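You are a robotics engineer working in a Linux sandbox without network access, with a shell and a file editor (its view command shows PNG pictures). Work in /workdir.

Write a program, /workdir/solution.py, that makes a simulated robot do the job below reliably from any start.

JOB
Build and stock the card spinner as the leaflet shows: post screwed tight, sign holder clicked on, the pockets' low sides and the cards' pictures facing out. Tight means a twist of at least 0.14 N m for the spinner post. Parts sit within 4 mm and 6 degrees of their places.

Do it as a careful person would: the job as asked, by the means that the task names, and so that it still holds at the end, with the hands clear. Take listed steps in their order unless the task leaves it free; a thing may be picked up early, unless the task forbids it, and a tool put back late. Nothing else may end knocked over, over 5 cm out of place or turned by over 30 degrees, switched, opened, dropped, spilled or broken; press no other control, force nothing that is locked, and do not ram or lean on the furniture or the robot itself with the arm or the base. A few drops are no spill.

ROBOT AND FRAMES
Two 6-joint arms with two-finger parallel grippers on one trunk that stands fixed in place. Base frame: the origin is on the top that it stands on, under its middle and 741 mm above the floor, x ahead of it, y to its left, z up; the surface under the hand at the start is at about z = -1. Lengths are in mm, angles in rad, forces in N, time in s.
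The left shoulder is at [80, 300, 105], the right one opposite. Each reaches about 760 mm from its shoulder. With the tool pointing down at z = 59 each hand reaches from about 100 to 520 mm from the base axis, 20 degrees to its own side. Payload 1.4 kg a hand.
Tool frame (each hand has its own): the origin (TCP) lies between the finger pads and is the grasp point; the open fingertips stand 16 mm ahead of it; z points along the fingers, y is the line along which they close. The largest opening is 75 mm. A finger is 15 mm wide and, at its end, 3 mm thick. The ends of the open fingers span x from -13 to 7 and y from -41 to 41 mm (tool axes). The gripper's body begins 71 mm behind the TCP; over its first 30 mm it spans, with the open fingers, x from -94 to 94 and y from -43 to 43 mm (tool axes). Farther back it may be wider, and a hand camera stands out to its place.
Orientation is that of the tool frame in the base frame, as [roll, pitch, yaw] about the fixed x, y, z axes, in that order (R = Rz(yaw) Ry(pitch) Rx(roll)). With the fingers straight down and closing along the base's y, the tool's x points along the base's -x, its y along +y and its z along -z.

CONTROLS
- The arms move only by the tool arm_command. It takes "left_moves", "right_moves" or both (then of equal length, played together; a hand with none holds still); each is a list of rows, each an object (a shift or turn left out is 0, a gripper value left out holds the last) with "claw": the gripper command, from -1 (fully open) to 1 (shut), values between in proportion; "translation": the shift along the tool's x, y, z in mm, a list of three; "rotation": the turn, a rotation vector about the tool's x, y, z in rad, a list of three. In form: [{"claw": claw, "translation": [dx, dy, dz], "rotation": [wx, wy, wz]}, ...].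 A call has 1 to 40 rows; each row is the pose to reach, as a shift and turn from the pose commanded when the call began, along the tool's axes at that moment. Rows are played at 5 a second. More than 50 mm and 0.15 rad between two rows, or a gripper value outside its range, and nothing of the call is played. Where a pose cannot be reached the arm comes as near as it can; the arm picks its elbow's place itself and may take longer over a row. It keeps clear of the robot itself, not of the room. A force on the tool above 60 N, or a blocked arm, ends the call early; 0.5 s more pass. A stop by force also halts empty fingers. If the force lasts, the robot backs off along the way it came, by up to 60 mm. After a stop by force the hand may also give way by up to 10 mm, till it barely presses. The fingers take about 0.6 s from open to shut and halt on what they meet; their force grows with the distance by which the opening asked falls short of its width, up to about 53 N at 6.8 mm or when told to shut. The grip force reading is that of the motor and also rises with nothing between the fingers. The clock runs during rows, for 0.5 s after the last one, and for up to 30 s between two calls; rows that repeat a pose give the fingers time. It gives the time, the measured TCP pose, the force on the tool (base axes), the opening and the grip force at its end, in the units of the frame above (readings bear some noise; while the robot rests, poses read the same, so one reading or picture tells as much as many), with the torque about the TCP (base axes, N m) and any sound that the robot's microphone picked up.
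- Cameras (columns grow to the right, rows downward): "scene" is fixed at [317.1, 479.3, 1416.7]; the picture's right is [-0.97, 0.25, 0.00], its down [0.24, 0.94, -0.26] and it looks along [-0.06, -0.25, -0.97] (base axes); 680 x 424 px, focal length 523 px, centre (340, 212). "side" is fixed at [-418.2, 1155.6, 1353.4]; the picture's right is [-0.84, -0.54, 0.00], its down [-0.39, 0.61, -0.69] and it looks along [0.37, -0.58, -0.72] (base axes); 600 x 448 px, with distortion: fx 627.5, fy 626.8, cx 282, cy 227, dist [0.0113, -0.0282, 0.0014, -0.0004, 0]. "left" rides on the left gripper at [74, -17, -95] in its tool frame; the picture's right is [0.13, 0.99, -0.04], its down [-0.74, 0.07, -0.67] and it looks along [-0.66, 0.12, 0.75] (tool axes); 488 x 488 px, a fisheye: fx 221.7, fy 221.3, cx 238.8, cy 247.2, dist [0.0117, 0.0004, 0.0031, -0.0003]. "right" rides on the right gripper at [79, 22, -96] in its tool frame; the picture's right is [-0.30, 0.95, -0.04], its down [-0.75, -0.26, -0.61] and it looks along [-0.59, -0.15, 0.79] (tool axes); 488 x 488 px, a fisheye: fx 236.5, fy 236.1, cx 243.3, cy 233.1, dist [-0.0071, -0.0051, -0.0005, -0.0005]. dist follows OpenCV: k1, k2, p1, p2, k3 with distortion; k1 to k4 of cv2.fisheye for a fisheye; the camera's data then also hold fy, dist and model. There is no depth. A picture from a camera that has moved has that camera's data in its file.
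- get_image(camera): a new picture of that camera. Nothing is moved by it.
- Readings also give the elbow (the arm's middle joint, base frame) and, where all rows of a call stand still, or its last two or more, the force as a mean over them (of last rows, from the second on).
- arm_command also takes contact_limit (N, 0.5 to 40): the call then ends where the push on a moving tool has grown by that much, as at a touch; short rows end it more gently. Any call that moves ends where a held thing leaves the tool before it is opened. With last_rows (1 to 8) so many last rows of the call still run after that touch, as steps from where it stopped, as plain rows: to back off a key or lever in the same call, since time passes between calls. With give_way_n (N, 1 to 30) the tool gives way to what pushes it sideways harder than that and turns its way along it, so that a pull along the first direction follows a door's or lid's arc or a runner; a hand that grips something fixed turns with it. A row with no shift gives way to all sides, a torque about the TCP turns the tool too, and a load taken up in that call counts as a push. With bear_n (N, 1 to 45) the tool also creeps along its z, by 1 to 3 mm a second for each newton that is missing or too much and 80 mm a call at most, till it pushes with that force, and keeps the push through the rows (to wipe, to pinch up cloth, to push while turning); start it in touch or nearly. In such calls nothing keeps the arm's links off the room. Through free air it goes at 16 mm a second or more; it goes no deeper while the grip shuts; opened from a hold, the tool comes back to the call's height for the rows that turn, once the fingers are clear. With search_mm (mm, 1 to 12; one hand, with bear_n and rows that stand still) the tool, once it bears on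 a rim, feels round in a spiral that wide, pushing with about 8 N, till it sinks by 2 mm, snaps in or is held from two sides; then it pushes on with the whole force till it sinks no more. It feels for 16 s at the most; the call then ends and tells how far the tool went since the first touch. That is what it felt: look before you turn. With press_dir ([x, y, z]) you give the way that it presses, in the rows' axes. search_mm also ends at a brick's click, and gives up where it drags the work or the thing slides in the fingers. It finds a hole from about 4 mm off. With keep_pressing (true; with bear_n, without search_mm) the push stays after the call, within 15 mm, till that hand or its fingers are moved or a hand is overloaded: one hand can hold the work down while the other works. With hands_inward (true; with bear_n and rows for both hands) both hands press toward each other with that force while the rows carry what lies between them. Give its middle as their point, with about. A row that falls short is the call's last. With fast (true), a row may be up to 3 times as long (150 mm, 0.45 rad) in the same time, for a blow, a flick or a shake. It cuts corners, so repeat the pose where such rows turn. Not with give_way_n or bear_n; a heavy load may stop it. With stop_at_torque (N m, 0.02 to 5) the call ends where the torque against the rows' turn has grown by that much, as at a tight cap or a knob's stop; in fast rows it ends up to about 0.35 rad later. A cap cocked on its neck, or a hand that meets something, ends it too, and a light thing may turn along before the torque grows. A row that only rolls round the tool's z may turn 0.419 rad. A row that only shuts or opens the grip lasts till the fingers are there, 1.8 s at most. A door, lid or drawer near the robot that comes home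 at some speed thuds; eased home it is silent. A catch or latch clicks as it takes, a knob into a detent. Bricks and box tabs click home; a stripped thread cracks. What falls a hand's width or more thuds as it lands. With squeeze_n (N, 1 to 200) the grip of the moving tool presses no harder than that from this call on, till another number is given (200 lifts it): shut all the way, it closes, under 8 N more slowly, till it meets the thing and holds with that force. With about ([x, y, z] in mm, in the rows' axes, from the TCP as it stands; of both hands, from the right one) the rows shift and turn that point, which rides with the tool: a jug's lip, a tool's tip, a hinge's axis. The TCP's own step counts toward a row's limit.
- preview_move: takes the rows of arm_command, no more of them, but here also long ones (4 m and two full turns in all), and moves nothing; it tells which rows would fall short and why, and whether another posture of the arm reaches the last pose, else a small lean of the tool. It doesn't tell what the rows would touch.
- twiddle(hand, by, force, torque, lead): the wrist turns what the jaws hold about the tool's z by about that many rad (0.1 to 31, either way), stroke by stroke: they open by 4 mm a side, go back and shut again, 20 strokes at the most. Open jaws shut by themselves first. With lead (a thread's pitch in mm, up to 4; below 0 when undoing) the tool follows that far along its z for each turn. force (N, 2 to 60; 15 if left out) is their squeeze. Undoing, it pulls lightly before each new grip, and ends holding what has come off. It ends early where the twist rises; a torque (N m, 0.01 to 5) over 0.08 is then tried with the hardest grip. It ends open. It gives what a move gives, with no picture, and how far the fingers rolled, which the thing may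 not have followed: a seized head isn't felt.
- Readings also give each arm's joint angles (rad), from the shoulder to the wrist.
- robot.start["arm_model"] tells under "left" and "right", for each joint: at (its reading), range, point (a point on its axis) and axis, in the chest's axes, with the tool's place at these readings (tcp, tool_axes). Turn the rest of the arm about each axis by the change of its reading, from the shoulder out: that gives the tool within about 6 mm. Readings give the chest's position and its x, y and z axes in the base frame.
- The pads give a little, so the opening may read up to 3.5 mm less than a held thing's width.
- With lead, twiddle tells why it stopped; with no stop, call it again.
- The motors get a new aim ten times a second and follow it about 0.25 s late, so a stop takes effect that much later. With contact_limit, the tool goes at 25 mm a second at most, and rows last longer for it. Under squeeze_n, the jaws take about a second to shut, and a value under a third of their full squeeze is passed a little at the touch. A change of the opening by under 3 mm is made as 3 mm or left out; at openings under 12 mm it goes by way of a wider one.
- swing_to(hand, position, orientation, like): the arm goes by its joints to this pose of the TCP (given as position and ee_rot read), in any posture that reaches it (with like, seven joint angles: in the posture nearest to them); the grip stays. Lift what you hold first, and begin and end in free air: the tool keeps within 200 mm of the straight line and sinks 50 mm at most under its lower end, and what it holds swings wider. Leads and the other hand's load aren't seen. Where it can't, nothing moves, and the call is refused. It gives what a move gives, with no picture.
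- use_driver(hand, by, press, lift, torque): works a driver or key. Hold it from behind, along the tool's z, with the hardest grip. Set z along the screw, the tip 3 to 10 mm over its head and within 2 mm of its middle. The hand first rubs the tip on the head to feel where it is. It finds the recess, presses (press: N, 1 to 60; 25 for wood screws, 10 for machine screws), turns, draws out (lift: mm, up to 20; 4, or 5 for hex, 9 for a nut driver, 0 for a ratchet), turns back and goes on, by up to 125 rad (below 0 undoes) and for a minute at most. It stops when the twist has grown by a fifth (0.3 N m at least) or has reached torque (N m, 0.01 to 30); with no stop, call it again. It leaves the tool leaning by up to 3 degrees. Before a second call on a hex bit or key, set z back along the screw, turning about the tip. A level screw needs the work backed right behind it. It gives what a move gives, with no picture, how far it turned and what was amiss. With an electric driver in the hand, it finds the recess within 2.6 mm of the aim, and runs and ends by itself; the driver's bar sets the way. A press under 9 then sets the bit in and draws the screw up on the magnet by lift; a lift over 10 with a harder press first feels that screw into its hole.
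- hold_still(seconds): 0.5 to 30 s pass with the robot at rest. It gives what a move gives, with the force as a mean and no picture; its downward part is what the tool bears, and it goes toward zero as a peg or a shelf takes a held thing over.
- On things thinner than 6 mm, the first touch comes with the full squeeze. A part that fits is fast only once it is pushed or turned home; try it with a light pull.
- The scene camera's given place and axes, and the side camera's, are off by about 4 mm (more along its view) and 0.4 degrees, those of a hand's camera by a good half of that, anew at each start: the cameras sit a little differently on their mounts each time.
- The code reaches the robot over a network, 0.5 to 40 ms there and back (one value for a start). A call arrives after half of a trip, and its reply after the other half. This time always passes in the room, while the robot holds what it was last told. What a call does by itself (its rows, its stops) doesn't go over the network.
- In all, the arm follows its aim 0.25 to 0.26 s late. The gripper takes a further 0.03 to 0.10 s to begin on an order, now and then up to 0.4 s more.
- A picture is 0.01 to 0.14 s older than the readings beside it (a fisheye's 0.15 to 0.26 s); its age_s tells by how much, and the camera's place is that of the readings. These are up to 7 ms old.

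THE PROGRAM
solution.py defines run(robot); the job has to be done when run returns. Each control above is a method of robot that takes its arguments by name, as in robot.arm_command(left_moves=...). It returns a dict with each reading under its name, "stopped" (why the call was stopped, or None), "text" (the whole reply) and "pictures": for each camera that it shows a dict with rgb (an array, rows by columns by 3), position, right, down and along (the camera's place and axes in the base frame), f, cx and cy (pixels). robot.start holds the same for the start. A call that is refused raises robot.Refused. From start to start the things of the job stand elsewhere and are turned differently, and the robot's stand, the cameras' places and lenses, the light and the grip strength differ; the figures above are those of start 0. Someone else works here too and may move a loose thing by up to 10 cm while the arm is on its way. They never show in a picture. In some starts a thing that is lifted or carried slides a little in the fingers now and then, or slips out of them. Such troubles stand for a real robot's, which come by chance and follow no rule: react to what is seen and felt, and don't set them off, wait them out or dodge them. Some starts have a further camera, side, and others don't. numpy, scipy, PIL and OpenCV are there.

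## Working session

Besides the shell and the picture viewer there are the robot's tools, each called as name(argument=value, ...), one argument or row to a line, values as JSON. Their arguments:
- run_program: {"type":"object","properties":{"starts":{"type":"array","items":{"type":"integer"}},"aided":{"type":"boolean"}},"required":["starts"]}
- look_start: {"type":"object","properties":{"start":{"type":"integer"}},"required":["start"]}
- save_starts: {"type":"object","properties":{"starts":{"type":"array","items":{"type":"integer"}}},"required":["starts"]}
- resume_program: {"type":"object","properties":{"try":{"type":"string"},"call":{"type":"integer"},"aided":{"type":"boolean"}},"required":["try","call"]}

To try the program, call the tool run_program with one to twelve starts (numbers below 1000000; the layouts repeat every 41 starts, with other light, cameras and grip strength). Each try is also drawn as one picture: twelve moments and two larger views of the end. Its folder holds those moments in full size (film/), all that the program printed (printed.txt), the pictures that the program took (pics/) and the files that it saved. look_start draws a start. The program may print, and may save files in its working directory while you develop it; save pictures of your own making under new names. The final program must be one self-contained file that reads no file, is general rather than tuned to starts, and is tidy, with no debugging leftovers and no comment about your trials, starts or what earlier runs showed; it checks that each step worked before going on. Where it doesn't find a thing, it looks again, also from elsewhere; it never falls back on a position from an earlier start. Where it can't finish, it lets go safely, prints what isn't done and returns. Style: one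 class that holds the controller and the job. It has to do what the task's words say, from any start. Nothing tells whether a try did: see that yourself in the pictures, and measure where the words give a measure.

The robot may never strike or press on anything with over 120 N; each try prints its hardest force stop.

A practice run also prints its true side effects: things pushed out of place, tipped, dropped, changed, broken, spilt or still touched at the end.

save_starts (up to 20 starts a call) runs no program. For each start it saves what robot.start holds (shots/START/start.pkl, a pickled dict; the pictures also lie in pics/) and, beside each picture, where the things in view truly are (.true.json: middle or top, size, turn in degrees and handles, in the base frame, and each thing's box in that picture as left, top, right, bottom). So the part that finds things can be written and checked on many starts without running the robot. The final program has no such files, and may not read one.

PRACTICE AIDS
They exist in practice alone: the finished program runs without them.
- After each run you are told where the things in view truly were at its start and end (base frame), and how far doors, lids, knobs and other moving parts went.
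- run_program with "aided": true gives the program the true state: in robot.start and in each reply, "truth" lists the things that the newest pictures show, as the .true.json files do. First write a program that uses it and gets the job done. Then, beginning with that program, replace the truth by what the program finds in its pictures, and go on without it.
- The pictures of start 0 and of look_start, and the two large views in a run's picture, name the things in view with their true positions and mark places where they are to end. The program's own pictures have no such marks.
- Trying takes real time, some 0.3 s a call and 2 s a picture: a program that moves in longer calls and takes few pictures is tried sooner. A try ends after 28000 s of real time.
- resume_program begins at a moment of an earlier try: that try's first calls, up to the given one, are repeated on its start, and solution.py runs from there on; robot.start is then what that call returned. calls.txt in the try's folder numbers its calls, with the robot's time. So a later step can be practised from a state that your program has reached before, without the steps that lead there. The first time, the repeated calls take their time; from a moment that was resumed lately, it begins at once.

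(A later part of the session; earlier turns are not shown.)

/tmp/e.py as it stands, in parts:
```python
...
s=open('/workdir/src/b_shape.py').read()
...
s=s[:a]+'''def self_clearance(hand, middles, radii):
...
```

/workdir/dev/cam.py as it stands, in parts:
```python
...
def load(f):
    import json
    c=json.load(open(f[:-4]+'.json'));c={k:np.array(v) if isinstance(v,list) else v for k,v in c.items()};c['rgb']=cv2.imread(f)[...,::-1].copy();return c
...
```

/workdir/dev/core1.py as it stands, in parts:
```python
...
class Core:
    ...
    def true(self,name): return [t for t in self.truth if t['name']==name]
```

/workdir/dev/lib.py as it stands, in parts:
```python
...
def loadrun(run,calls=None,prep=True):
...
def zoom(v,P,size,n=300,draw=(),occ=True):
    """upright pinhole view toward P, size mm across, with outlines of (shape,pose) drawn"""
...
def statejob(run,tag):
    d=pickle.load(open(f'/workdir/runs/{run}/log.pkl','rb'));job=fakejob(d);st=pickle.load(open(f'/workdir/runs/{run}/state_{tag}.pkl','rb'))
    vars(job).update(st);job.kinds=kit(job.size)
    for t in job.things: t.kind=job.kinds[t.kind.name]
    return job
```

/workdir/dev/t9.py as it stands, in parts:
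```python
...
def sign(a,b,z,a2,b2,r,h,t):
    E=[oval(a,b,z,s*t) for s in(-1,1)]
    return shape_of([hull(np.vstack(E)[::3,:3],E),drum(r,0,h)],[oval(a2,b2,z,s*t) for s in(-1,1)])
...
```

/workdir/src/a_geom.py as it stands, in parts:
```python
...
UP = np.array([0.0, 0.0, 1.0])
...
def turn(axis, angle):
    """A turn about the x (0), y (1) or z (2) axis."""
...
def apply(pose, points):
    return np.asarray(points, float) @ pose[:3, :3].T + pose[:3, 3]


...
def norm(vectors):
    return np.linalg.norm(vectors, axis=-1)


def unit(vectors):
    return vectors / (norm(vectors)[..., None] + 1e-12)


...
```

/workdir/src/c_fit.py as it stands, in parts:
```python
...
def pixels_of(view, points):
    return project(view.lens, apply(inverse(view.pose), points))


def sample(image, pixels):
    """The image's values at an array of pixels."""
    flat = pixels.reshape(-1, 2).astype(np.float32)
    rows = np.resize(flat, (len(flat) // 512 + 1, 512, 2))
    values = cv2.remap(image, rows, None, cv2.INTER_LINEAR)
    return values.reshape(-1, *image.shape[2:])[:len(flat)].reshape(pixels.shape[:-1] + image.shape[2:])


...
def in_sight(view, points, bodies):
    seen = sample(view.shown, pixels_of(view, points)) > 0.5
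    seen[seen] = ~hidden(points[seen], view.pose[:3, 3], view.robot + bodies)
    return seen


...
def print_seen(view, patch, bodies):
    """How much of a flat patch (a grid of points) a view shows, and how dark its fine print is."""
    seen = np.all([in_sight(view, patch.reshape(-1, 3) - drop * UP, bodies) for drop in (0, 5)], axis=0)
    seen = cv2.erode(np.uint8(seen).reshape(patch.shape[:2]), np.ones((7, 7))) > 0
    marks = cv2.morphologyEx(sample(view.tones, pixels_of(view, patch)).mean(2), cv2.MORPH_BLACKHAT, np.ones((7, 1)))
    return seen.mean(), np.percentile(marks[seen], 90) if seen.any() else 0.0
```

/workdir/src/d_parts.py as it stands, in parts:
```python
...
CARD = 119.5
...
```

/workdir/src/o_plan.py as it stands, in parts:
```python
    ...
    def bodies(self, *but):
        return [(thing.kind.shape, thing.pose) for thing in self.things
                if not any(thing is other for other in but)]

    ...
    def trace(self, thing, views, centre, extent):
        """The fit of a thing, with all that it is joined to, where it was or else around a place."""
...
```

```bash
cd /workdir && cat src/n_ctrl.py
```

```text
# ---------------------------------------------------------------------------- the robot and its job

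OPEN, HOVER = 75.0, 6.0
TOP_MIDDLE, TOP_EXTENT = (300, 0), (330, 820)    # the part of the top that the hands reach
# Rounds of places, off the middle of a seat, at which a part is tried.
SEARCH = 1.5 * np.array([[(0, 0), (0, 1), (0, -1)], [(0, 0), (1, 0), (-1, 0)], [(0, 0), (1, 1), (-1, -1)],
                         [(0, 0), (1, -1), (-1, 1)], [(0, 2), (0, -2), (2, 0)]])
SWAYS = (0.0, 2.5, -2.5, 4.5, -4.5, 0.0)
TIGHT, TWIST_NOISE = 0.14, 0.033    # N m
MOST_GIVE = 0.4    # rad: how far a motor may lag behind its aim
CLICKS = {"snap", "click"}
MISHAPS = 4    # how many are put right in one step of the job before it is given up
REST = np.array([0.0, -0.35, 0.1, 1.3, 0.0, 0.0])
PARKED = np.array([0.0, -0.55, -0.05, 1.4, 0.0, 0.0])
FIRST = operator.itemgetter(0)
OTHER = {"left": "right", "right": "left"}
MIRROR = {"left": np.ones(6), "right": np.array([-1.0, 1, 1, 1, -1, -1])}
# High postures of the left arm, between the arms' roots, from which it overlooks the top.
OVERLOOKS = np.array([(-0.6, -0.1, 0.2, 1.4, 0.6, 1.2), (-0.7, 0.1, -0.4, 1.3, -0.2, 1.5),
                      (-0.4, -0.3, 0.4, 0.8, -0.3, 0.6), (0.0, -0.4, 0.3, 1.4, -0.6, -0.6),
                      (0.0, -0.5, 0.2, 1.4, -0.5, -1.1), (-0.4, -0.2, 0.1, 1.3, -0.4, -1.1),
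                      (-0.5, 0.2, -0.6, 1.4, -0.2, -1.1), (-0.3, -0.1, 0.1, 1.4, 0.8, -1.5),
                      (-0.4, -0.2, 0.2, 1.4, 0.7, -0.9), REST])


class SpinnerJob:
    """Drives the arms, keeps track of the parts, and builds the spinner."""

    def __init__(self, robot):
        self.robot = robot
        self.arms = {hand: SimpleNamespace(error=arm_error(hand, np.zeros(15)), swing=None, held=None,
                                           load=0.0, bias=np.zeros(3), space=[None])
                     for hand in HANDS}
        self.size, self.floor, self.things, self.twists, self.heard = 0.94, -5.0, [], [], set()
        self.kinds, self.rng = kit(self.size), np.random.default_rng(0)
        self.note(robot.start)
        for arm in self.arms.values():
            arm.aim, arm.sent, arm.press = arm.joints, arm.read, 0.0

    # ------------------------------------------------------------------------ moving

    def note(self, reply):
        """Takes over a reply's readings."""
        self.reply = reply
        self.heard |= {sound for sound in CLICKS if sound in reply.get("text", "").partition("heard:")[2]}
        for hand, arm in self.arms.items():
            arm.read = shift(*reply[hand + "_position"])
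            arm.read[:3, :3] = Rotation.from_euler("xyz", reply[hand + "_ee_rot"]).as_matrix()
            arm.joints, arm.gap = solve(hand, arm.read), reply[hand + "_finger_gap"]
            swing = arm.joints[0]
            arm.swing = np.clip(swing if arm.swing is None else arm.swing,
                                swing - FIRST_JOINT_PLAY, swing + FIRST_JOINT_PLAY)

    def sag(self, hand, joints):
        return sag(hand, joints, self.arms[hand].load)

    def bent(self, hand):
        """The joint angles with the play and sag that the motors do not see."""
        arm = self.arms[hand]
        return np.r_[arm.swing, arm.joints[1:]] + self.sag(hand, arm.joints)

    def tool(self, hand):
        """Where the tool truly is."""
        return true_pose(hand, self.bent(hand), self.arms[hand].error)

    def motors(self, hand, tool):
        """The motor angles at which the tool truly has a pose."""
        error = self.arms[hand].error
        joints = solve(hand, inverse(error.root) @ tool)
        return joints - error.joints - self.sag(hand, joints)

    def play(self, hand, aims, gap=None, press=None, **options):
        """Commands a series of motor angles; tells whether the arm followed to the end.

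        The soft joints are aimed so far beyond them that they bear what is held, or press down."""
        arm, steps = self.arms[hand], []
        press = -arm.load if press is None else press
        sent, force = arm.sent, arm.press
        for aim in aims + aims[-1:] * int(abs(press - force) / 3 + 1 - len(aims)):
            force += np.clip(press - force, -3, 3)
            beyond = np.clip(aim + force * give(hand, aim), JOINT_LOW, JOINT_HIGH)
            way = difference(forward(hand, beyond), sent)
            count = int(max(norm(way[:3]) / 49, norm(way[3:]) / 0.147)) + 1
            for _ in range(count):
                sent = nudged(sent, way / count)
                steps.append((aim, sent, force))
        claw = {} if gap is None else {"claw": float(1 - 2 * gap / OPEN)}
        for first in range(0, len(steps), 40):
            vectors = [to_vector(inverse(arm.sent) @ step[1]).tolist() for step in steps[first:first + 40]]
            rows = [{"translation": vector[:3], "rotation": vector[3:], **claw} for vector in vectors]
            self.note(self.robot.arm_command(**{hand + "_moves": rows}, **options))
            arm.aim, arm.sent, arm.press = steps[first + len(rows) - 1]
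            dev_call(self, hand, len(rows))  #D
            if self.reply["stopped"] or "out of reach" in self.reply["text"]:
                self.aim_afresh(hand)
                return False
        return True

    def aim_afresh(self, hand):
        """Makes the present pose the commanded one, from which later rows count."""
        arm = self.arms[hand]
        arm.aim = np.clip(arm.joints, JOINT_LOW, JOINT_HIGH)
        arm.sent, arm.press = forward(hand, arm.aim), 0.0
        angles = Rotation.from_matrix(arm.sent[:3, :3]).as_euler("xyz")
        self.note(self.robot.swing_to(hand=hand, position=arm.sent[:3, 3].tolist(),
                                      orientation=angles.tolist()))
        dev_call(self, hand, 0)  #D

    def follow(self, hand, postures, pace=1.0, **options):
        """Moves by the joints through postures, easing in and out."""
        aims, start = [], self.arms[hand].aim
        for goal in postures:
            poses = [forward(hand, joints) for joints in np.linspace(start, goal, 9)]
            steps = np.array([difference(*pair) for pair in zip(poses, poses[1:])])
            rows = 8 * max(norm(steps[:, :3]).max() / 45, norm(steps[:, 3:]).max() / 0.135) / pace
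            aims += [start + (goal - start) * part for part in eased(rows)]
            start = goal
        return self.play(hand, aims, **options)

    def glide(self, hand, tools, speed=50.0, **options):
        """Moves the tool along straight lines through poses."""
        arm, aims = self.arms[hand], []
        start = forward(hand, arm.aim)
        for tool in tools:
            joints = self.motors(hand, shift(*arm.bias) @ tool)
            if joint_room(joints) < -0.1:
                raise RuntimeError("a pose is out of reach")
            way = difference(forward(hand, joints), start)
            rows = max(5 * norm(way[:3]) / speed, norm(way[3:]) / 0.1)
            aims += [solve(hand, nudged(start, way * part)) for part in eased(rows)]
            start = nudged(start, way)
        return self.play(hand, aims, **options)

    def settle(self, hand, tool, point, tolerance=0.5, stroke=4.0):
        """Brings a point of the tool's frame to its place. Each try comes from above, so that the
        joints' friction leaves the same miss, and the next one allows for it."""
        arm = self.arms[hand]
        for attempt in range(7):
            miss = apply(tool, point) - apply(self.tool(hand), point)
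            if attempt: DEV.miss.append(miss.round(1))  #D
            if attempt:
                if norm(miss * [1, 1, 0.4]) < tolerance:
                    break
                arm.bias = np.clip(arm.bias + miss * (1.0 if attempt == 1 else 0.7), -8, 8)
            self.glide(hand, [shift(z=stroke) @ tool, tool], 30)
        plog('   settle', *DEV.miss, 'bias', self.arms[hand].bias.round(1)); DEV.miss = []  #D

    def move_fingers(self, hand, gap, squeeze=200):
        self.play(hand, [self.arms[hand].aim] * 4, gap, press=0, squeeze_n=squeeze)

    # ------------------------------------------------------------------------ looking

    def look(self, hand):
        """A view through a hand's camera, once the arm has come to rest."""
        before = self.tool(hand)  #D
        self.note(self.robot.hold_still(seconds=0.5))
        DEV.log.append(('look', hand, self.arms[hand].aim.copy(), self.arms[hand].joints.copy(), {k: v for k, v in self.reply.items() if k not in ('pictures', 'truth')}, difference(self.tool(hand), before)))  #D
        picture = self.robot.get_image(camera=hand)["pictures"][hand]
        view = SimpleNamespace(hand=hand, rgb=np.array(picture["rgb"]), lens=lens_of(picture),
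                               mount=inverse(self.arms[hand].read) @ camera_pose(picture),
                               joints=self.bent(hand),
                               stance={each: (self.bent(each), self.arms[each].gap) for each in HANDS})
        dev_view(self, view)  #D
        return self.situate(prepare(view))

    def situate(self, view):
        """Works out where a view was taken from, and where the arms were."""
        arm = self.arms[view.hand]
        arm.mount = nudged(view.mount, arm.error.mount)
        view.pose = true_pose(view.hand, view.joints, arm.error) @ arm.mount
        pads = itertools.product((-20, -15, -10), view.stance[view.hand][1] * np.array([-0.5, 0.5]),
                                 (-25, -30, -35, -40))
        view.finger_pixels = project(view.lens, apply(inverse(arm.mount), list(pads)))
        view.robot = []
        for hand, (joints, gap) in view.stance.items():
            error = self.arms[hand].error
            view.robot += arm_bodies(hand, joints + error.joints, gap, error.root)
        return view

    def calibrate(self, views):
        """Finds the arms' errors from views, and the places of the room that these show."""
        matches = match_views(views)
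        errors = calibrate(views, matches)
        for hand in HANDS:
            self.arms[hand].error = errors[hand]
            plog(hand, errors[hand].joints / DEG, errors[hand].root[:3, 3], errors[hand].mount[:3], len(matches[0]))  #D
        for view in views:
            self.situate(view)
        return point_cloud(views, matches)

    def overlook(self):
        """Raises both hands and takes views of the whole top."""
        for hand, arm in self.arms.items():
            raised = solve(hand, nudged(arm.read, np.r_[0, 0, 45, -0.14 * chain(hand, arm.joints)[1][1]]))
            self.follow(hand, [np.minimum(raised, JOINT_HIGH), np.r_[arm.joints[0], REST[1:]]], gap=OPEN)
        for hand in HANDS:
            self.follow(hand, [REST])
            self.aim_afresh(hand)
        views = []
        for hand in HANDS:
            for posture in OVERLOOKS:
                self.follow(hand, [posture * MIRROR[hand]])
                views.append(self.look(hand))
        return views
```

```bash
cd /workdir && ls shots | tr '\n' ' '; cat > dev/t80.py <<'E'
import json,glob,sys,numpy as np
for d in sorted(glob.glob('/workdir/shots/*'),key=lambda s:int(s.split('/')[-1])):
    f=glob.glob(d+'/pics/*scene.true.json')
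    if not f: continue
    t=json.load(open(f[0]))
    t=t if isinstance(t,list) else t['things']
    if d.endswith('/0'): print([ (x['name']) for x in t]); print([x for x in t if 'board' in x['name']])
    b=[x for x in t if 'board' in x['name']]
    tt=[x for x in t if 'turntable' in x['name']]
    if not b or not tt: continue
    b,tt=b[0],tt[0]
    k='middle' if 'middle' in b else 'top'
    pb=np.array(b.get('middle',b.get('top'))); pt=np.array(tt.get('middle',tt.get('top')))
    a=np.radians(b['turn'] if np.isscalar(b['turn']) else b['turn'][-1])
    R=np.array([[np.cos(a),np.sin(a)],[-np.sin(a),np.cos(a)]])
    print(d.split('/')[-1], int(d.split('/')[-1])%41,(R@(pt-pb)[:2]).round(), (pt-pb)[2].round(1), b['size'], tt['turn'])
E
python3 dev/t80.py 2>&1 | cut -c1-400 | head -60
```

```text
0 1 10 11 12 13 14 15 153 16 165 17 18 19 198 2 20 201 202 203 205 206 207 208 209 21 210 211 212 213 214 215 216 217 218 22 23 24 25 26 27 28 29 3 30 31 32 33 34 35 36 37 38 39 4 40 41 42 43 44 45 46 47 48 49 5 50 51 52 53 54 55 56 57 58 59 6 7 8 9 ['thrust bearing', 'spinner turntable', 'oval sign', 'card pocket', 'sleeved greeting', 'card pocket', 'sleeved greeting', 'card pocket', 'sleeved greeting', 'card pocket', 'sleeved greeting', 'card pocket', 'sleeved greeting', 'spinner post', 'sign holder', 'spinner foot']
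[]
Traceback (most recent call last):
  File "/workdir/dev/t80.py", line 14, in <module>
    a=np.radians(b['turn'] if np.isscalar(b['turn']) else b['turn'][-1])
                                          ~^^^^^^^^
KeyError: 'turn'
```

```bash
cd /workdir && grep -l board shots/*/pics/*scene.true.json | tr '\n' ' '; python3 -c "
import json
t=json.load(open('shots/35/pics/000_scene.true.json'))
t=t if isinstance(t,list) else t['things']
for x in t:
    if x['name'] not in ('card pocket','sleeved greeting'): print(x)
" | cut -c1-400; cat dev/lib.py | head -60
```

```text
shots/1/pics/000_scene.true.json shots/10/pics/000_scene.true.json shots/13/pics/000_scene.true.json shots/14/pics/000_scene.true.json shots/165/pics/000_scene.true.json shots/18/pics/000_scene.true.json shots/198/pics/000_scene.true.json shots/2/pics/000_scene.true.json shots/20/pics/000_scene.true.json shots/201/pics/000_scene.true.json shots/203/pics/000_scene.true.json shots/206/pics/000_scene.true.json shots/207/pics/000_scene.true.json shots/209/pics/000_scene.true.json shots/213/pics/000_scene.true.json shots/214/pics/000_scene.true.json shots/215/pics/000_scene.true.json shots/218/pics/000_scene.true.json shots/22/pics/000_scene.true.json shots/23/pics/000_scene.true.json shots/24/pics/000_scene.true.json shots/28/pics/000_scene.true.json shots/29/pics/000_scene.true.json shots/31/pics/000_scene.true.json shots/32/pics/000_scene.true.json shots/34/pics/000_scene.true.json shots/35/pics/000_scene.true.json shots/37/pics/000_scene.true.json shots/39/pics/000_scene.true.json shots/4/pics/000_scene.true.json shots/42/pics/000_scene.true.json shots/43/pics/000_scene.true.json shots/45/pics/000_scene.true.json shots/49/pics/000_scene.true.json shots/50/pics/000_scene.true.json shots/51/pics/000_scene.true.json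 shots/54/pics/000_scene.true.json shots/55/pics/000_scene.true.json shots/59/pics/000_scene.true.json shots/8/pics/000_scene.true.json shots/9/pics/000_scene.true.json {'name': 'thrust bearing', 'centre': [219.0, 41.0, 12.0], 'size': [36.0, 36.0, 9.0], 'yaw': 156.0, 'tilt': 0, 'foot_top_z': [7.0, 16.0], 'box': [282, 253, 300, 271]}
{'name': 'spinner turntable', 'centre': [299.0, 249.0, 26.0], 'size': [191.0, 191.0, 36.0], 'yaw': -126.0, 'tilt': 1, 'foot_top_z': [5.0, 46.0], 'box': [143, 192, 236, 281]}
{'name': 'oval sign', 'centre': [370.0, 102.0, 37.0], 'size': [70.0, 8.0, 60.0], 'yaw': -70.0, 'tilt': 0, 'foot_top_z': [7.0, 68.0], 'box': [239, 183, 270, 200]}
{'name': 'spinner post', 'centre': [319.0, 76.0, 63.0], 'size': [22.0, 22.0, 111.0], 'yaw': -39.0, 'tilt': 0, 'foot_top_z': [7.0, 118.0], 'box': [261, 199, 277, 224]}
{'name': 'sign holder', 'centre': [269.0, 58.0, 21.0], 'size': [26.0, 26.0, 27.0], 'yaw': -3.0, 'tilt': 0, 'foot_top_z': [7.0, 34.0], 'box': [274, 231, 287, 246]}
{'name': 'turntable board', 'centre': [259.0, 161.0, 10.0], 'size': [271.0, 221.0, 23.0], 'yaw': -70.0, 'tilt': 0, 'foot_top_z': [-2.0, 21.0], 'box': [173, 180, 314, 327]}
import sys,pickle,time,glob
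import os
_s=''.join(open(_f).read() for _f in sorted(glob.glob('/workdir/src/[a-w]_*.py')));_p='/tmp/all_%d.py'%os.getpid();open(_p,'w').write(_s);exec(compile(_s,_p,'exec'))
from cam import grid
np.set_printoptions(precision=2,suppress=True,linewidth=190)
def loadrun(run,calls=None,prep=True):
    run=glob.glob(f'/workdir/runs/{run}')[0]
    d=pickle.load(open(run+'/log.pkl','rb'));V=[];job=d['job']=fakejob(d)
    F=sorted((int(f.split('/')[-1].split('_')[0]),f) for f in glob.glob(run+'/pics/*.png') if 'left' in f or 'right' in f)[-len(d['views']):]
    for v,(_,f) in zip(d['views'],F):
        if calls and not calls[0]<=v['call']<=calls[1]: continue
        v=SimpleNamespace(**v);v.rgb=cv2.imread(f)[...,::-1].copy()
        if prep: prepare(v)
        v.pose0=v.pose;job.situate(v);v.tool=true_pose(v.hand,v.joints,d['err'][v.hand]);V.append(v)
    d['views']=V;d['by']={v.call:v for v in V}
    return d
def plane(v,o,a,b,w,h,res=0.2,step=10,T=np.eye(4),dots=True):
    """rectified view of the plane o + X a + Y b, Y upward in the picture"""
    X,Y=np.meshgrid(np.arange(w[0],w[1],res),np.arange(h[1],h[0],-res))
    P=np.array(o)+X[...,None]*np.array(a)+Y[...,None]*np.array(b)
    uv=project(v.lens,apply(inverse(v.pose)@T,P)).astype(np.float32)
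    im=cv2.remap(v.rgb,uv[...,0],uv[...,1],cv2.INTER_LANCZOS4)
    if dots:
      for y in range(-300,300,step):
        for x in range(-300,300,step):
            cv2.circle(im,(int((x-w[0])/res),int((h[1]-y)/res)),2 if x==y==0 else 1,(255,0,0),-1)
        if y%(2*step)==0: cv2.putText(im,str(y),(0,int((h[1]-y)/res)+4),0,.35,(255,255,0))
    return im
def side(v,o,w,h,**k):
    a=unit(np.cross(np.array(o)-v.pose[:3,3],UP));return plane(v,o,a,UP,w,h,**k)
def zoom(v,P,size,n=300,draw=(),occ=True):
    """upright pinhole view toward P, size mm across, with outlines of (shape,pose) drawn"""
    e=v.pose[:3,3];a=unit(np.array(P)-e);r=unit(np.cross(a,UP));d=np.cross(a,r);D=norm(np.array(P)-e);res=size/n
    X,Y=np.meshgrid((np.arange(n)-n/2)*res,(np.arange(n)-n/2)*res)
    uv=pixels_of(v,np.array(P)+X[...,None]*r+Y[...,None]*d).astype(np.float32);im=cv2.remap(v.rgb,uv[...,0],uv[...,1],cv2.INTER_LANCZOS4)
    for k,(s,T) in enumerate(draw):
        E=moved(T,outline(s,apply(inverse(T),e)))[:,:3]
        if occ: E=E[in_sight(v,E,list(draw))]
        E=E-e
        for x,y in zip(E@r/(E@a)*D/res+n/2,E@d/(E@a)*D/res+n/2):
            if 0<=x<n-1 and 0<=y<n-1: im[int(y):int(y)+2,int(x):int(x)+2]=[(255,0,0),(0,0,255),(255,255,0)][k%3]
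    return im
def recal(V):
    c,n=calibrate(V)
    for v in V:
        prepare(v);v.tool=true_pose(v.hand,v.joints,c[v.hand]);v.pose=v.tool@nudged(v.mount,c[v.hand].mount);v.robot=gripper(v.tool,getattr(v,'gap',75))
    return c,n

def plog(*a): print(*[round(float(x),2) if isinstance(x,(float,np.floating)) else x for x in a])
def fakejob(d,i=-1):
    job=SpinnerJob(SimpleNamespace(start=d['log'][i][4]))
    for h in HANDS: job.arms[h].error=d['err'][h]
    return job
def alltruth(V): return list({(t['name'],tuple(t['centre'])):t for v in V for t in v.truth or [] if 'centre' in t}.values())
def showfit(run,ids,size=None,n=250,cols=4,plain=True,at=None):
    run=glob.glob(f'/workdir/runs/{run}')[0].split('/')[-1];X=pickle.load(open(f'/workdir/runs/{run}/log.pkl','rb'))['extra'];ims=[]
    for i in ids:
        x=X[i];d=loadrun(run,calls=(min(x['calls']),max(x['calls'])));K=kit(x['size']);s=K[x['name']].shape
        for c in x['calls'][:2]:
            v=d['by'][c];P=apply(x['pose'],s.middle if at is None else at)
```

```bash
cd /workdir && cat > dev/t80.py <<'E'
import json,glob,sys,numpy as np
seen=set()
for d in sorted(glob.glob('/workdir/shots/*'),key=lambda s:int(s.split('/')[-1])):
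    t=[]
    for f in glob.glob(d+'/pics/*.true.json'):
        x=json.load(open(f)); t+=x if isinstance(x,list) else x['things']
    b=[x for x in t if x['name']=='turntable board']
    tt=[x for x in t if x['name']=='spinner turntable']
    n=int(d.split('/')[-1])
    if not tt: continue
    tt=tt[0]
    if not b: print(n,n%41,'-',tt['tilt'],end=' | '); continue
    b=b[0]
    pb=np.array(b['centre']); pt=np.array(tt['centre'])
    a=np.radians(b['yaw'])
    R=np.array([[np.cos(a),np.sin(a)],[-np.sin(a),np.cos(a)]])
    print(n,n%41,(R@(pt-pb)[:2]).round(), b['size'][:3], tt['tilt'],end=' | ')
E
python3 dev/t80.py; cd dev; cat > t81.py <<'E'
from lib import *
d=loadrun('053_start363',calls=(170,260))
print([(v.call,v.hand) for v in d['views']])
ims=[zoom(d['by'][177],(290,250,10),330,420)]
for v in d['views']:
    if v.call in (188,190): ims.append(zoom(v,(380,-20,70),400,420))
cv2.imwrite('v.png',np.hstack(ims)[...,::-1])
E
rm -f v.png; python3 t81.py
```

```text
0 0 - 0 | 1 1 [-36.  -0.] [281.0, 229.0, 24.0] 0 | 2 2 [-37.   1.] [288.0, 235.0, 25.0] 0 | 3 3 - 0 | 4 4 [-32.  -0.] [249.0, 203.0, 21.0] 0 | 5 5 - 0 | 6 6 - 0 | 7 7 - 0 | 8 8 [-32.   0.] [251.0, 205.0, 21.0] 0 | 9 9 [-36.   0.] [284.0, 231.0, 24.0] 0 | 10 10 [-36.   0.] [274.0, 223.0, 23.0] 0 | 11 11 - 0 | 12 12 - 0 | 13 13 [-34.   0.] [261.0, 213.0, 22.0] 0 | 14 14 [-35.  -0.] [269.0, 220.0, 23.0] 0 | 15 15 - 0 | 16 16 - 0 | 17 17 - 0 | 18 18 [-34.  -1.] [259.0, 211.0, 22.0] 0 | 19 19 - 0 | 20 20 [-35.   0.] [267.0, 217.0, 23.0] 0 | 21 21 - 0 | 22 22 [-35.   0.] [267.0, 218.0, 23.0] 0 | 23 23 [-37.   0.] [280.0, 229.0, 24.0] 0 | 24 24 [-34.   0.] [256.0, 209.0, 22.0] 0 | 25 25 - 0 | 26 26 - 0 | 27 27 - 0 | 28 28 [-35.  -0.] [275.0, 224.0, 23.0] 0 | 29 29 [-34.   0.] [258.0, 210.0, 22.0] 0 | 30 30 - 5 | 31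 31 [-38.   0.] [289.0, 236.0, 25.0] 0 | 32 32 [-37.  -0.] [289.0, 236.0, 25.0] 0 | 33 33 - 0 | 34 34 [-113.   59.] [261.0, 213.0, 22.0] 0 | 35 35 [-69.  68.] [271.0, 221.0, 23.0] 1 | 36 36 - 0 | 37 37 [-33.  -0.] [255.0, 208.0, 22.0] 0 | 38 38 - 0 | 39 39 [-37.  -0.] [287.0, 233.0, 24.0] 0 | 40 40 - 0 | 41 0 - 0 | 42 1 [-36.  -0.] [281.0, 229.0, 24.0] 0 | 43 2 [-37.   1.] [288.0, 235.0, 25.0] 0 | 44 3 - 0 | 45 4 [-32.  -0.] [249.0, 203.0, 21.0] 0 | 46 5 - 0 | 47 6 - 0 | 48 7 - 0 | 49 8 [-32.   0.] [251.0, 205.0, 21.0] 0 | 50 9 [-36.   0.] [284.0, 231.0, 24.0] 0 | 51 10 [-36.   0.] [274.0, 223.0, 23.0] 0 | 52 11 - 0 | 53 12 - 0 | 54 13 [-34.   0.] [261.0, 213.0, 22.0] 0 | 55 14 [-35.  -0.] [269.0, 220.0, 23.0] 0 | 56 15 - 0 | 57 16 - 0 | 58 17 - 0 | 59 18 [-34.  -1.] [259.0, 211.0, 22.0] 0 | 153 30 - 5 | 165 1 [-36.  -0.] [281.0, 229.0, 24.0] 0 | 198 34 [-113.   59.] [261.0, 213.0, 22.0] 0 | 201 37 [-33.  -0.] [255.0, 208.0, 22.0] 0 | 202 38 - 0 | 203 39 [-37.  -0.] [287.0, 233.0, 24.0] 0 | 205 0 - 0 | 206 1 [-36.  -0.] [281.0, 229.0, 24.0] 0 | 207 2 [-37.   1.] [288.0, 235.0, 25.0] 0 | 208 3 - 0 | 209 4 [-32.  -0.] [249.0, 203.0, 21.0] 0 | 210 5 - 0 | 211 6 - 0 | 212 7 - 0 | 213 8 [-32.   0.] [251.0, 205.0, 21.0] 0 | 214 9 [-36.   0.] [284.0, 231.0, 24.0] 0 | 215 10 [-36.   0.] [274.0, 223.0, 23.0] 0 | 216 11 - 0 | 217 12 - 0 | 218 13 [-34.   0.] [261.0, 213.0, 22.0] 0 | [(170, 'right'), (172, 'left'), (177, 'left'), (188, 'left'), (190, 'right'), (194, 'left'), (197, 'right'), (200, 'right'), (203, 'right'), (207, 'right'), (209, 'left'), (212, 'right'), (215, 'right'), (218, 'right'), (221, 'right')]
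```

View /workdir/dev/v.png

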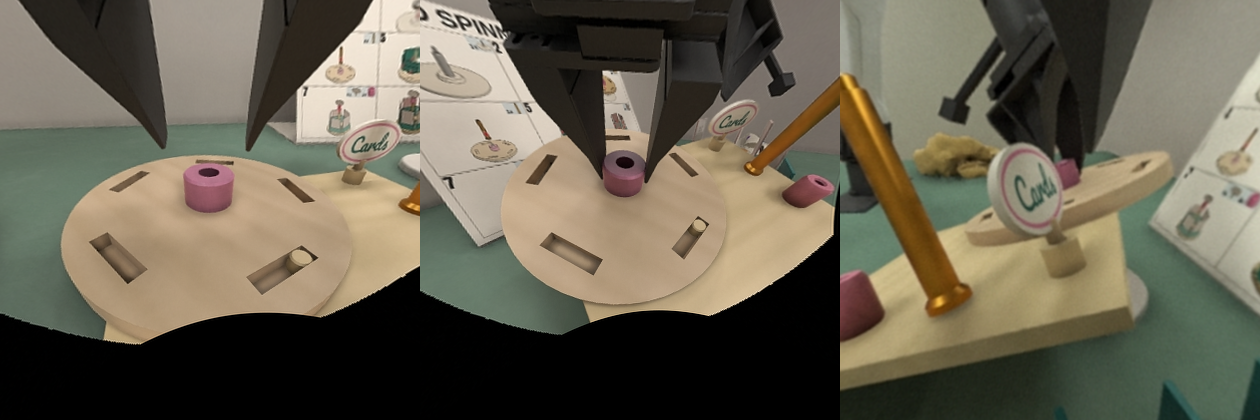

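```bash
cd /workdir && sed -n '/def survey/,$p' src/o_plan.py; sed -n '/^def print_seen/,$p' src/c_fit.py; cat dev/t60.py dev/t61.py
```

```text
    def survey(self):
        """Calibrates the arms and finds all the parts, first from afar and then from near by."""
        views = self.overlook()
        cloud = self.calibrate(views)
        self.turntable = self.discover("turntable", views, growth=0.04)
        self.foot = self.discover("foot", views)
        self.floor = self.foot.pose[2, 3]
        self.rack = self.discover("full rack", views)
        if (inverse(self.rack.pose) @ self.foot.pose)[1, 3] < 0:    # its cards stand away from the foot
            self.rack.pose = self.rack.pose @ turn(2, np.pi)
        self.post = self.discover("post", views)
        self.mark_bounds(cloud)
        sights = [self.post.pose[:3, 3], self.foot.pose[:3, 3], apply(self.rack.pose, [0, CARD_ROW / 2, 0])]
        self.floor += 70    # till the low parts are known too
        for hand in HANDS:
            for place in sights:
                far = norm(place - ARM_ROOT[hand])
                count = 3 if hand == self.nearer_hand(place) else 2 if far < 650 else 1
                views += self.views_around(hand, place + 40 * UP, count)
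            self.park(hand)
        cloud = self.calibrate(views)
        self.resize(self.measure(self.turntable, views, [3, 3, 3, 0.01, 0.01, 0.02, 0.01]).growth)
        cloud = apply(self.level(views), cloud)
        self.floor = self.foot.pose[2, 3]
        self.board = SimpleNamespace(kind=SimpleNamespace(name="board"), on=None,
                                     pose=shift(*self.turntable.pose[:2, 3], self.post.pose[2, 3]))
        self.holder, self.bearing, self.sign = (self.ground(self.discover(name, views, self.post), views)
                                                for name in ("holder", "bearing", "sign"))
        self.take_stock(views)
        self.mark_bounds(cloud)
        for card in self.cards:
            self.find_picture(card, views)

    def take_stock(self, views):
        """Measures each card in the rack, and each pocket and which way it faces."""
        self.rack.kind = self.kinds["rack"]
        self.pockets, self.cards = (
            [self.add(name, self.rack.pose @ shift(*self.size * np.array([x, y, RACK])), self.rack)
             for x in RACK_PLACES] for name, y in (("pocket", 0), ("card", CARD_ROW)))
        for card in self.cards * 2:
            stand = upright(card.pose[:3, 3], heading(self.rack.pose))
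            leans = [stand @ turn(1, angle * DEG) for angle in (-4, 0, 4)]
            card.pose = self.measure(card, views, [1, 1, 0.3, 0, 0.02, 0.01, 0], leans).pose
        for pocket in self.pockets:
            ways = [pocket.pose, pocket.pose @ turn(2, np.pi)]
            pocket.pose = self.measure(pocket, views, [0.7, 0.7, 0.3, 0, 0, 0.01, 0], ways).pose

    def find_picture(self, card, views):
        """Turns a card's pose so that it faces the way that its printed side does. While the views
        leave that in doubt, further ones are taken from either side."""
        across, up = np.meshgrid(np.linspace(-24, 24, 33), np.linspace(CARD - 31, CARD - 5, 19))
        patch = apply(card.pose, self.size * np.dstack([0 * up, across, up]))
        middle, (front, edgewise) = patch.mean((0, 1)), card.pose[:3, :2].T

        def vote(view):
            way = view.pose[:3, 3] - middle
            seen, darkness = print_seen(view, patch, self.bodies(card))
            weight = seen ** 2 * max(0, abs(unit(way) @ front) - 0.15) * (250 / max(norm(way), 200)) ** 4
            return weight * np.sign(way @ front) * np.log(np.clip(darkness / 0.018, 0.4, 4))

        votes, nearer = sum(map(vote, views)), self.nearer_hand(middle)
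        plog('picture0', votes)  #D
        for hand, side in itertools.product((nearer, OTHER[nearer]), (front, -front)):
            avoid = [middle + 200 * way for way in (edgewise, -edgewise, UP, -side)]
            if abs(votes) < 2 and self.aim_camera(hand, patch[0, ::16] + 3 * side, 170, self.bodies(), avoid):
                views.append(self.look(hand))
                votes += vote(views[-1])
                plog('picture+', hand, unit(views[-1].pose[:3, 3] - middle) @ front, vote(views[-1]))  #D
                self.park(hand)
        plog('picture', votes)  #D
        card.pose = card.pose @ turn(2, np.pi * (votes < 0))

    def trace(self, thing, views, centre, extent):
        """The fit of a thing, with all that it is joined to, where it was or else around a place."""
        shape, bodies = self.as_one(thing)
        kind = SimpleNamespace(**{**vars(thing.kind), "shape": shape})
        if thing is self.turntable and thing.on:
            kind.attitudes = [turn(2, angle * DEG) for angle in range(0, 360, 18)]
        leaning = 0.04 * (thing is not self.foot and not thing.on)
        spread = np.array([4, 4, 4, leaning, leaning, 0.08 * (len(kind.yaws) * len(kind.attitudes) > 1), 0])
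        found = [fit(views, shape, thing.pose, spread, bodies)]
        for each in [kind] + [self.kinds["fallen post"]] * (thing is self.post):
            found += filter(None, [self.seek(each, views, bodies, centre, extent)])
        plog('TRACE', kind.name, np.array([each.share for each in found]))  #D
        best = max(found, key=lambda each: each.share + 0.04 * (each is found[0]))
        return fit(views, shape, best.pose, spread / 2, bodies)

    def find_again(self, root):
        """Looks at a thing on the top from several sides; if it is not there, seeks it all over the top."""
        mark = self.turntable if self.turntable.on is root else max(self.stack(root), key=lambda part: bool(part.kind.colour))
        floor, views = self.floor, []
        height = floor + 4 + mark.pose[2, 3] - root.pose[2, 3]
        for middle, extent in ((mark.pose[:2, 3], (130, 130)), (TOP_MIDDLE, TOP_EXTENT)):
            self.floor += 70    # it may stand anywhere
            for hand in HANDS:
                place = np.r_[middle, height] + [0, np.sign(ARM_ROOT[hand][1]) * (extent[1] - extent[0]) / 2, 40]
                if not self.arms[hand].held:
                    views += self.views_around(hand, place, 3 if hand == self.nearer_hand(place) else 1, 190 + extent[0] / 2)
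                    self.park(hand)
                views.append(self.look(hand))
            self.floor = floor
            found = self.trace(mark, views, np.r_[middle, height], extent)
            plog('FOUND', mark.kind.name, found.share, found.count, (difference(found.pose, mark.pose) * [1, 1, 1, 57, 57, 57]).round(1), dev_err(mark.kind, found.pose, [t for v in views for t in v.truth or []]))  #D
            if found.share > 0.3:
                self.relocate(root, righted(found.pose @ inverse(mark.pose) @ root.pose))
                if root is self.bearing:
                    self.ground(root, views)
                return
        raise RuntimeError(f"the {root.kind.name} is lost or has fallen over")
def print_seen(view, patch, bodies):
    """How much of a flat patch (a grid of points) a view shows, and how dark its fine print is."""
    seen = np.all([in_sight(view, patch.reshape(-1, 3) - drop * UP, bodies) for drop in (0, 5)], axis=0)
    seen = cv2.erode(np.uint8(seen).reshape(patch.shape[:2]), np.ones((7, 7))) > 0
    marks = cv2.morphologyEx(sample(view.tones, pixels_of(view, patch)).mean(2), cv2.MORPH_BLACKHAT, np.ones((7, 1)))
    return seen.mean(), np.percentile(marks[seen], 90) if seen.any() else 0.0
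from lib import *
run=sys.argv[1]; k=int(sys.argv[2])
job=statejob(run,'survey')
job=job[0] if isinstance(job,tuple) else job
call=[int(l.split()[2]) for l in open(glob.glob(f'/workdir/runs/{run}/trace.txt')[0]) if l.startswith('STATE survey')][0]
d=loadrun(run,calls=(0,call))
card=job.cards[k]
pose=card.pose if (card.pose[:3,0]@job.rack.pose[:3,0])>0 else card.pose@turn(2,np.pi)
across, up = np.meshgrid(np.linspace(-24, 24, 33), np.linspace(CARD - 31, CARD - 5, 19))
patch=apply(pose, job.size * np.dstack([0 * up, across, up]))
ims=[]
for view in d['views']:
    way = view.pose[:3, 3] - patch.mean((0, 1))
    facing = unit(way) @ pose[:3, 0]
    seen, darkness = print_seen(view, patch, job.bodies(card))
    weight = seen ** 2 * max(0, abs(facing) - 0.15) * (250 / max(norm(way), 200)) ** 4
    if weight>0.02:
        print(view.call,view.hand,'dist %.0f facing %.2f seen %.2f dark %.3f w %.2f'%(norm(way),facing,seen,darkness,weight))
        im=plane(view,(0,0,0),(0,1,0),(0,0,1),(-50,50),(20,125),res=0.5,T=pose,dots=False)
        cv2.putText(im,'%d %.2f %.3f'%(view.call,facing,darkness),(2,200),0,.5,(255,0,0));ims.append(im)
while len(ims)%5: ims.append(0*ims[0])
cv2.imwrite('v.png',np.vstack([np.hstack(ims[i:i+5]) for i in range(0,len(ims),5)])[...,::-1])
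from lib import *
import lib
for run in sys.argv[1:]:
    run=os.path.basename(run.rstrip('/'))
    job=statejob(run,'survey')
    call=[int(l.split()[2]) for l in open(glob.glob(f'/workdir/runs/{run}/trace.txt')[0]) if l.startswith('STATE survey')][0]
    d=loadrun(run,calls=(0,call));out=[]
    lib.plog=lambda *a: out.append(round(float(a[1]),1)) if a[0]=='picture0' else 0
    job.aim_camera=lambda *a,**k: False
    for card in job.cards:
        card.pose=card.pose if (card.pose[:3,0]@job.rack.pose[:3,0])>0 else card.pose@turn(2,np.pi)
        job.find_picture(card,d['views'])
    print(run,*out,flush=True)
```

```bash
cd /workdir/dev && rm -f v.png && python3 t60.py 053_start365 0; ls ../runs | wc -l; df -h /workdir | tail -1
```

```text
60 right dist 260 facing 0.18 seen 1.00 dark 0.007 w 0.03
63 right dist 254 facing -0.22 seen 1.00 dark 0.003 w 0.06
66 right dist 251 facing -0.44 seen 1.00 dark 0.003 w 0.28
103 right dist 149 facing -0.54 seen 1.00 dark 0.005 w 0.94
109 right dist 222 facing 0.36 seen 1.00 dark 0.006 w 0.34
113 right dist 174 facing 0.36 seen 1.00 dark 0.009 w 0.50
117 right dist 178 facing -0.86 seen 1.00 dark 0.016 w 1.73
121 left dist 220 facing 0.33 seen 1.00 dark 0.008 w 0.30
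125 left dist 305 facing -0.43 seen 1.00 dark 0.034 w 0.13
141
/dev/vda        252G  9.2G   73G  12% /
```

View /workdir/dev/v.png

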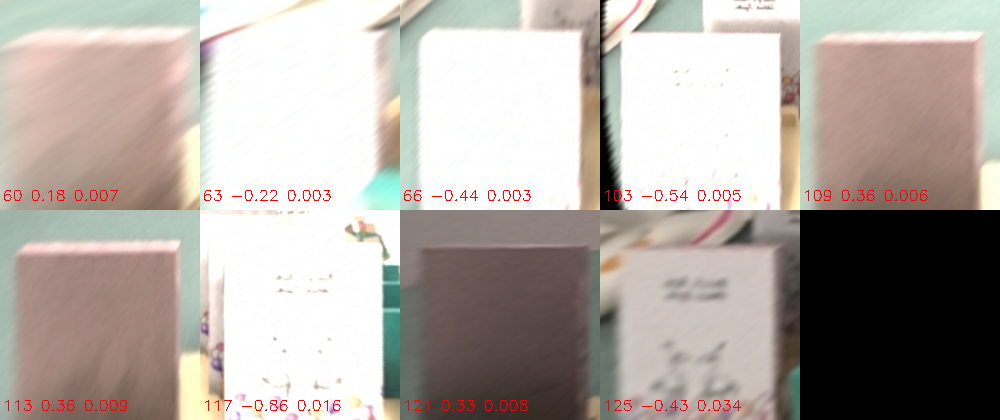

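```bash
cd /workdir && grep -n -A16 "^def prepare" src/*.py | cut -d- -f3- | cut -c1-160; grep -n -A6 "^def sample" src/*.py | cut -c1-160; ls -d runs/* | sed 's/runs\///' | tr '\n' ' '
```

```text
src/c_fit.py:17:def prepare(view):
    """Adds to a view the tones that edges are sought in, and where it shows anything."""
    view.tones = cv2.GaussianBlur(np.log(view.rgb.astype(np.float32) + 30), (0, 0), 0.6)
    rows, columns = np.indices(view.rgb.shape[:2])
    off_centre = norm(np.dstack([columns, rows]) - view.lens.centre)
    lit = np.percentile(off_centre[cv2.medianBlur(view.rgb, 5).max(2) > 25], 99.9) - 9
    view.shown = cv2.erode(np.float32(off_centre < lit), np.ones((7, 7)), borderValue=0)
    return view


def in_sight(view, points, bodies):
    seen = sample(view.shown, pixels_of(view, points)) > 0.5
    seen[seen] = ~hidden(points[seen], view.pose[:3, 3], view.robot + bodies)
    return seen


def distinct_edges(view, shape, pose, bodies):
src/c_fit.py:9:def sample(image, pixels):
src/c_fit.py-10-    """The image's values at an array of pixels."""
src/c_fit.py-11-    flat = pixels.reshape(-1, 2).astype(np.float32)
src/c_fit.py-12-    rows = np.resize(flat, (len(flat) // 512 + 1, 512, 2))
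src/c_fit.py-13-    values = cv2.remap(image, rows, None, cv2.INTER_LINEAR)
src/c_fit.py-14-    return values.reshape(-1, *image.shape[2:])[:len(flat)].reshape(pixels.shape[:-1] + image.shape[2:])
src/c_fit.py-15-
002_start1 005_start38 006_start0 006_start41 006_start82 007_start10 007_start19 007_start22 007_start26 007_start4 008_start25 008_start4 009_start0 009_start1 009_start10 009_start15 009_start17 009_start34 009_start36 009_start6 010_start0 011_start0 011_start17 011_start4 012_start0 013_start0 014_start0 014_start17 014_start4 015_start0 015_start17 015_start4 016_start0 017_start0 018_start0 019_start0 020_start0 021_start0 022_start0 023_start0 024_start0 025_start0 026_start0 027_start124 027_start125 027_start126 027_start127 027_start129 027_start130 027_start131 028_start127 028_start131 028_start133 028_start138 028_start145 028_start150 028_start159 028_start169 029_start0 030_start150 031_start131 031_start153 031_start165 031_start168 031_start175 031_start180 031_start186 031_start191 031_start192 031_start198 031_start200 031_start204 033_start204 034_start204 035_start204 036_start204 037_start204 038_start191 039_start191 040_start36 041_start206 041_start210 041_start232 041_start235 041_start238 041_start239 041_start241 041_start245 042_start235 043_start210 043_start232 043_start241 043_start245 043_start248 043_start262 043_start273 043_start274 044_start245 045_start245 046_start245 047_start245 048_start245 049_start245 049_start273 049_start287 049_start288 049_start303 049_start307 049_start317 049_start326 050_start287 050_start331 050_start334 050_start335 050_start337 050_start338 050_start340 050_start341 050_start342 050_start343 051_start343 052_start345 052_start346 052_start347 052_start349 052_start351 052_start352 052_start353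 052_start354 052_start357 052_start359 053_start332 053_start336 053_start339 053_start350 053_start360 053_start361 053_start362 053_start363 053_start365 053_start366 
```

```bash
cd /workdir/dev && cat > t82.py <<'E'
from lib import *
rows=[]
for run in sys.argv[2:]:
    run=os.path.basename(run.rstrip('/'))
    try:
        job=statejob(run,'survey')
        call=[int(l.split()[2]) for l in open(f'/workdir/runs/{run}/trace.txt') if l.startswith('STATE survey')][0]
    except Exception as e: print(run,'skip',e); continue
    d=loadrun(run,calls=(0,call))
    for k,card in enumerate(job.cards):
        pose=card.pose if (card.pose[:3,0]@job.rack.pose[:3,0])>0 else card.pose@turn(2,np.pi)
        across, up = np.meshgrid(np.linspace(-24, 24, 33), np.linspace(CARD - 31, CARD - 5, 19))
        patch=apply(pose, job.size * np.dstack([0 * up, across, up]))
        for view in d['views']:
            way = view.pose[:3, 3] - patch.mean((0, 1))
            facing = unit(way) @ pose[:3, 0]
            if abs(facing)<0.15 or norm(way)>420: continue
            seen, darkness = print_seen(view, patch, job.bodies(card))
            if seen>0.05:
                m=np.all([in_sight(view, patch.reshape(-1, 3) - drop * UP, job.bodies(card)) for drop in (0, 5)], axis=0).reshape(patch.shape[:2])
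                rows.append(dict(run=run,k=k,call=view.call,hand=view.hand,facing=facing,dist=norm(way),seen=seen,dark=darkness,mask=m,tones=sample(view.tones,pixels_of(view,patch))))
pickle.dump(rows,open(sys.argv[1],'wb'))
E
export OMP_NUM_THREADS=1 OPENBLAS_NUM_THREADS=1
(timeout 560 python3 t82.py /tmp/pa.pkl ../runs/041_* ../runs/043_* ../runs/049_* ../runs/031_* 2>&1 | tail -8 | cut -c1-150 &  timeout 560 python3 t82.py /tmp/pb.pkl ../runs/050_* ../runs/052_* ../runs/053_* 2>&1 | tail -5; wait); ls -la /tmp/p?.pkl
```

```text
043_start273 skip [Errno 2] No such file or directory: '/workdir/runs/043_start273/state_survey.pkl'
031_start131 skip [Errno 2] No such file or directory: '/workdir/runs/031_start131/log.pkl'
031_start153 skip [Errno 2] No such file or directory: '/workdir/runs/031_start153/log.pkl'
031_start165 skip [Errno 2] No such file or directory: '/workdir/runs/031_start165/log.pkl'
031_start175 skip [Errno 2] No such file or directory: '/workdir/runs/031_start175/log.pkl'
031_start180 skip [Errno 2] No such file or directory: '/workdir/runs/031_start180/log.pkl'
-rw-r--r-- 1 agent agent 14159992 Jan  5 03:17 /tmp/pa.pkl
-rw-r--r-- 1 agent agent 15701812 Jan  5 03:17 /tmp/pb.pkl
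```

```bash
cd /workdir/dev && cat > t83.py <<'E'
from lib import *
R=pickle.load(open('/tmp/pa.pkl','rb'))+pickle.load(open('/tmp/pb.pkl','rb'))
for r in R:
    m=cv2.erode(np.uint8(r['mask']),np.ones((7,7)))>0
    r['glare']=np.mean(r['tones'].max(2)[m]>np.log(250+30))
    r['glare3']=np.mean(r['tones'][m]>np.log(248+30))
    r['w']=r['seen']**2*max(0,abs(r['facing'])-0.15)*(250/max(r['dist'],200))**4
    r['lum']=np.exp(r['tones'][m].mean())-30
F=[r for r in R if r['facing']<0 and r['w']>0.15];B=[r for r in R if r['facing']>0 and r['w']>0.15]
print(len(F),len(B))
print('front',np.percentile([r['dark'] for r in F],[0,1,3,10,25,50,90]).round(3)*1000)
print('back',np.percentile([r['dark'] for r in B],[10,50,75,90,97,99,100]).round(3)*1000)
for r in sorted(F,key=lambda r:r['dark'])[:22]: print('F',r['run'],r['k'],r['call'],'f %.2f d %.0f seen %.2f dark %.3f glare %.2f %.2f lum %.0f'%(r['facing'],r['dist'],r['seen'],r['dark'],r['glare'],r['glare3'],r['lum']))
for r in sorted(B,key=lambda r:-r['dark'])[:14]: print('B',r['run'],r['k'],r['call'],'f %.2f d %.0f seen %.2f dark %.3f glare %.2f lum %.0f'%(r['facing'],r['dist'],r['seen'],r['dark'],r['glare'],r['lum']))
def tot(f):
    S={}
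    for r in R: S[r['run'],r['k']]=S.get((r['run'],r['k']),0)+r['w']*np.sign(r['facing'])*f(r)
    v=np.sort(list(S.values()))[::-1]; print(len(v),v[:14].round(1),np.median(v),sorted(S,key=S.get)[-3:])
tot(lambda r: np.log(np.clip(r['dark']/0.018,0.4,4)))
tot(lambda r: np.log(np.clip(r['dark']/(0.018-0.01*r['glare3']),0.4+0.6*r['glare3'],4)))
E
python3 t83.py
```

```text
1343 402
front [  0.   5.  11.  23.  41.  86. 179.]
back [ 6. 11. 17. 21. 26. 27. 33.]
F 041_start206 4 63 f -0.90 d 222 seen 0.42 dark 0.000 glare 0.00 0.00 lum 136
F 041_start235 4 103 f -0.85 d 221 seen 0.47 dark 0.000 glare 0.00 0.00 lum 100
F 031_start200 3 90 f -0.83 d 201 seen 0.37 dark 0.000 glare 0.00 0.00 lum 106
F 052_start346 2 103 f -0.79 d 201 seen 0.47 dark 0.000 glare 0.00 0.00 lum 111
F 049_start288 4 63 f -0.88 d 214 seen 0.34 dark 0.000 glare 0.16 0.07 lum 216
F 041_start206 2 103 f -0.78 d 201 seen 0.39 dark 0.001 glare 0.00 0.00 lum 128
F 053_start365 0 66 f -0.44 d 251 seen 1.00 dark 0.003 glare 1.00 1.00 lum 254
F 053_start339 3 90 f -0.84 d 240 seen 0.47 dark 0.003 glare 0.00 0.00 lum 138
F 052_start353 3 103 f -0.82 d 222 seen 0.47 dark 0.003 glare 0.00 0.00 lum 120
F 050_start343 4 119 f -0.85 d 198 seen 0.42 dark 0.003 glare 0.00 0.00 lum 122
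F 049_start317 3 109 f -0.79 d 201 seen 0.42 dark 0.003 glare 0.00 0.00 lum 86
F 050_start331 2 90 f -0.88 d 200 seen 0.58 dark 0.004 glare 0.00 0.00 lum 144
F 050_start340 3 106 f -0.81 d 198 seen 0.53 dark 0.004 glare 0.00 0.00 lum 119
F 052_start354 1 117 f -0.83 d 203 seen 0.42 dark 0.004 glare 0.00 0.00 lum 165
F 053_start332 3 112 f -0.89 d 216 seen 0.50 dark 0.005 glare 0.00 0.00 lum 114
F 053_start365 0 103 f -0.54 d 149 seen 1.00 dark 0.005 glare 0.98 0.98 lum 254
F 050_start287 2 106 f -0.87 d 214 seen 0.37 dark 0.005 glare 0.00 0.00 lum 116
F 049_start287 2 106 f -0.87 d 215 seen 0.37 dark 0.005 glare 0.00 0.00 lum 104
F 053_start366 3 109 f -0.89 d 197 seen 0.32 dark 0.005 glare 0.00 0.00 lum 144
F 050_start338 3 103 f -0.78 d 230 seen 0.47 dark 0.005 glare 0.00 0.00 lum 89
F 053_start366 3 87 f -0.83 d 236 seen 0.47 dark 0.006 glare 0.00 0.00 lum 174
F 041_start206 4 45 f -0.78 d 192 seen 0.53 dark 0.006 glare 0.00 0.00 lum 129
B 053_start336 2 106 f 0.57 d 153 seen 1.00 dark 0.033 glare 0.00 lum 81
B 052_start351 0 45 f 0.35 d 140 seen 0.87 dark 0.031 glare 0.00 lum 82
B 052_start352 0 124 f 0.61 d 164 seen 1.00 dark 0.030 glare 0.00 lum 64
B 053_start336 3 106 f 0.34 d 136 seen 1.00 dark 0.028 glare 0.00 lum 87
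B 052_start352 4 90 f 0.48 d 165 seen 1.00 dark 0.027 glare 0.00 lum 79
B 052_start359 1 87 f 0.35 d 241 seen 1.00 dark 0.027 glare 0.00 lum 76
B 052_start351 0 113 f 0.36 d 160 seen 1.00 dark 0.027 glare 0.00 lum 86
B 050_start340 0 113 f 0.62 d 186 seen 1.00 dark 0.027 glare 0.00 lum 50
B 052_start352 0 116 f 0.36 d 158 seen 1.00 dark 0.027 glare 0.00 lum 70
B 053_start336 1 106 f 0.71 d 179 seen 1.00 dark 0.027 glare 0.00 lum 79
B 052_start352 3 90 f 0.65 d 187 seen 0.75 dark 0.026 glare 0.00 lum 61
B 052_start351 1 106 f 0.68 d 182 seen 1.00 dark 0.026 glare 0.00 lum 70
B 052_start351 0 106 f 0.78 d 214 seen 1.00 dark 0.026 glare 0.00 lum 68
B 041_start245 0 15 f 0.48 d 240 seen 0.78 dark 0.026 glare 0.00 lum 70
300 [ 0.4 -0.3 -0.4 -0.4 -0.5 -0.6 -0.7 -0.7 -0.7 -0.7 -0.7 -0.8 -0.8 -0.8] -3.1515997500440895 [('031_start191', 4), ('049_start317', 0), ('053_start365', 0)]
300 [-0.3 -0.4 -0.4 -0.5 -0.6 -0.7 -0.7 -0.7 -0.7 -0.7 -0.8 -0.8 -0.8 -0.8] -3.151599717798569 [('041_start235', 0), ('031_start191', 4), ('049_start317', 0)]
```

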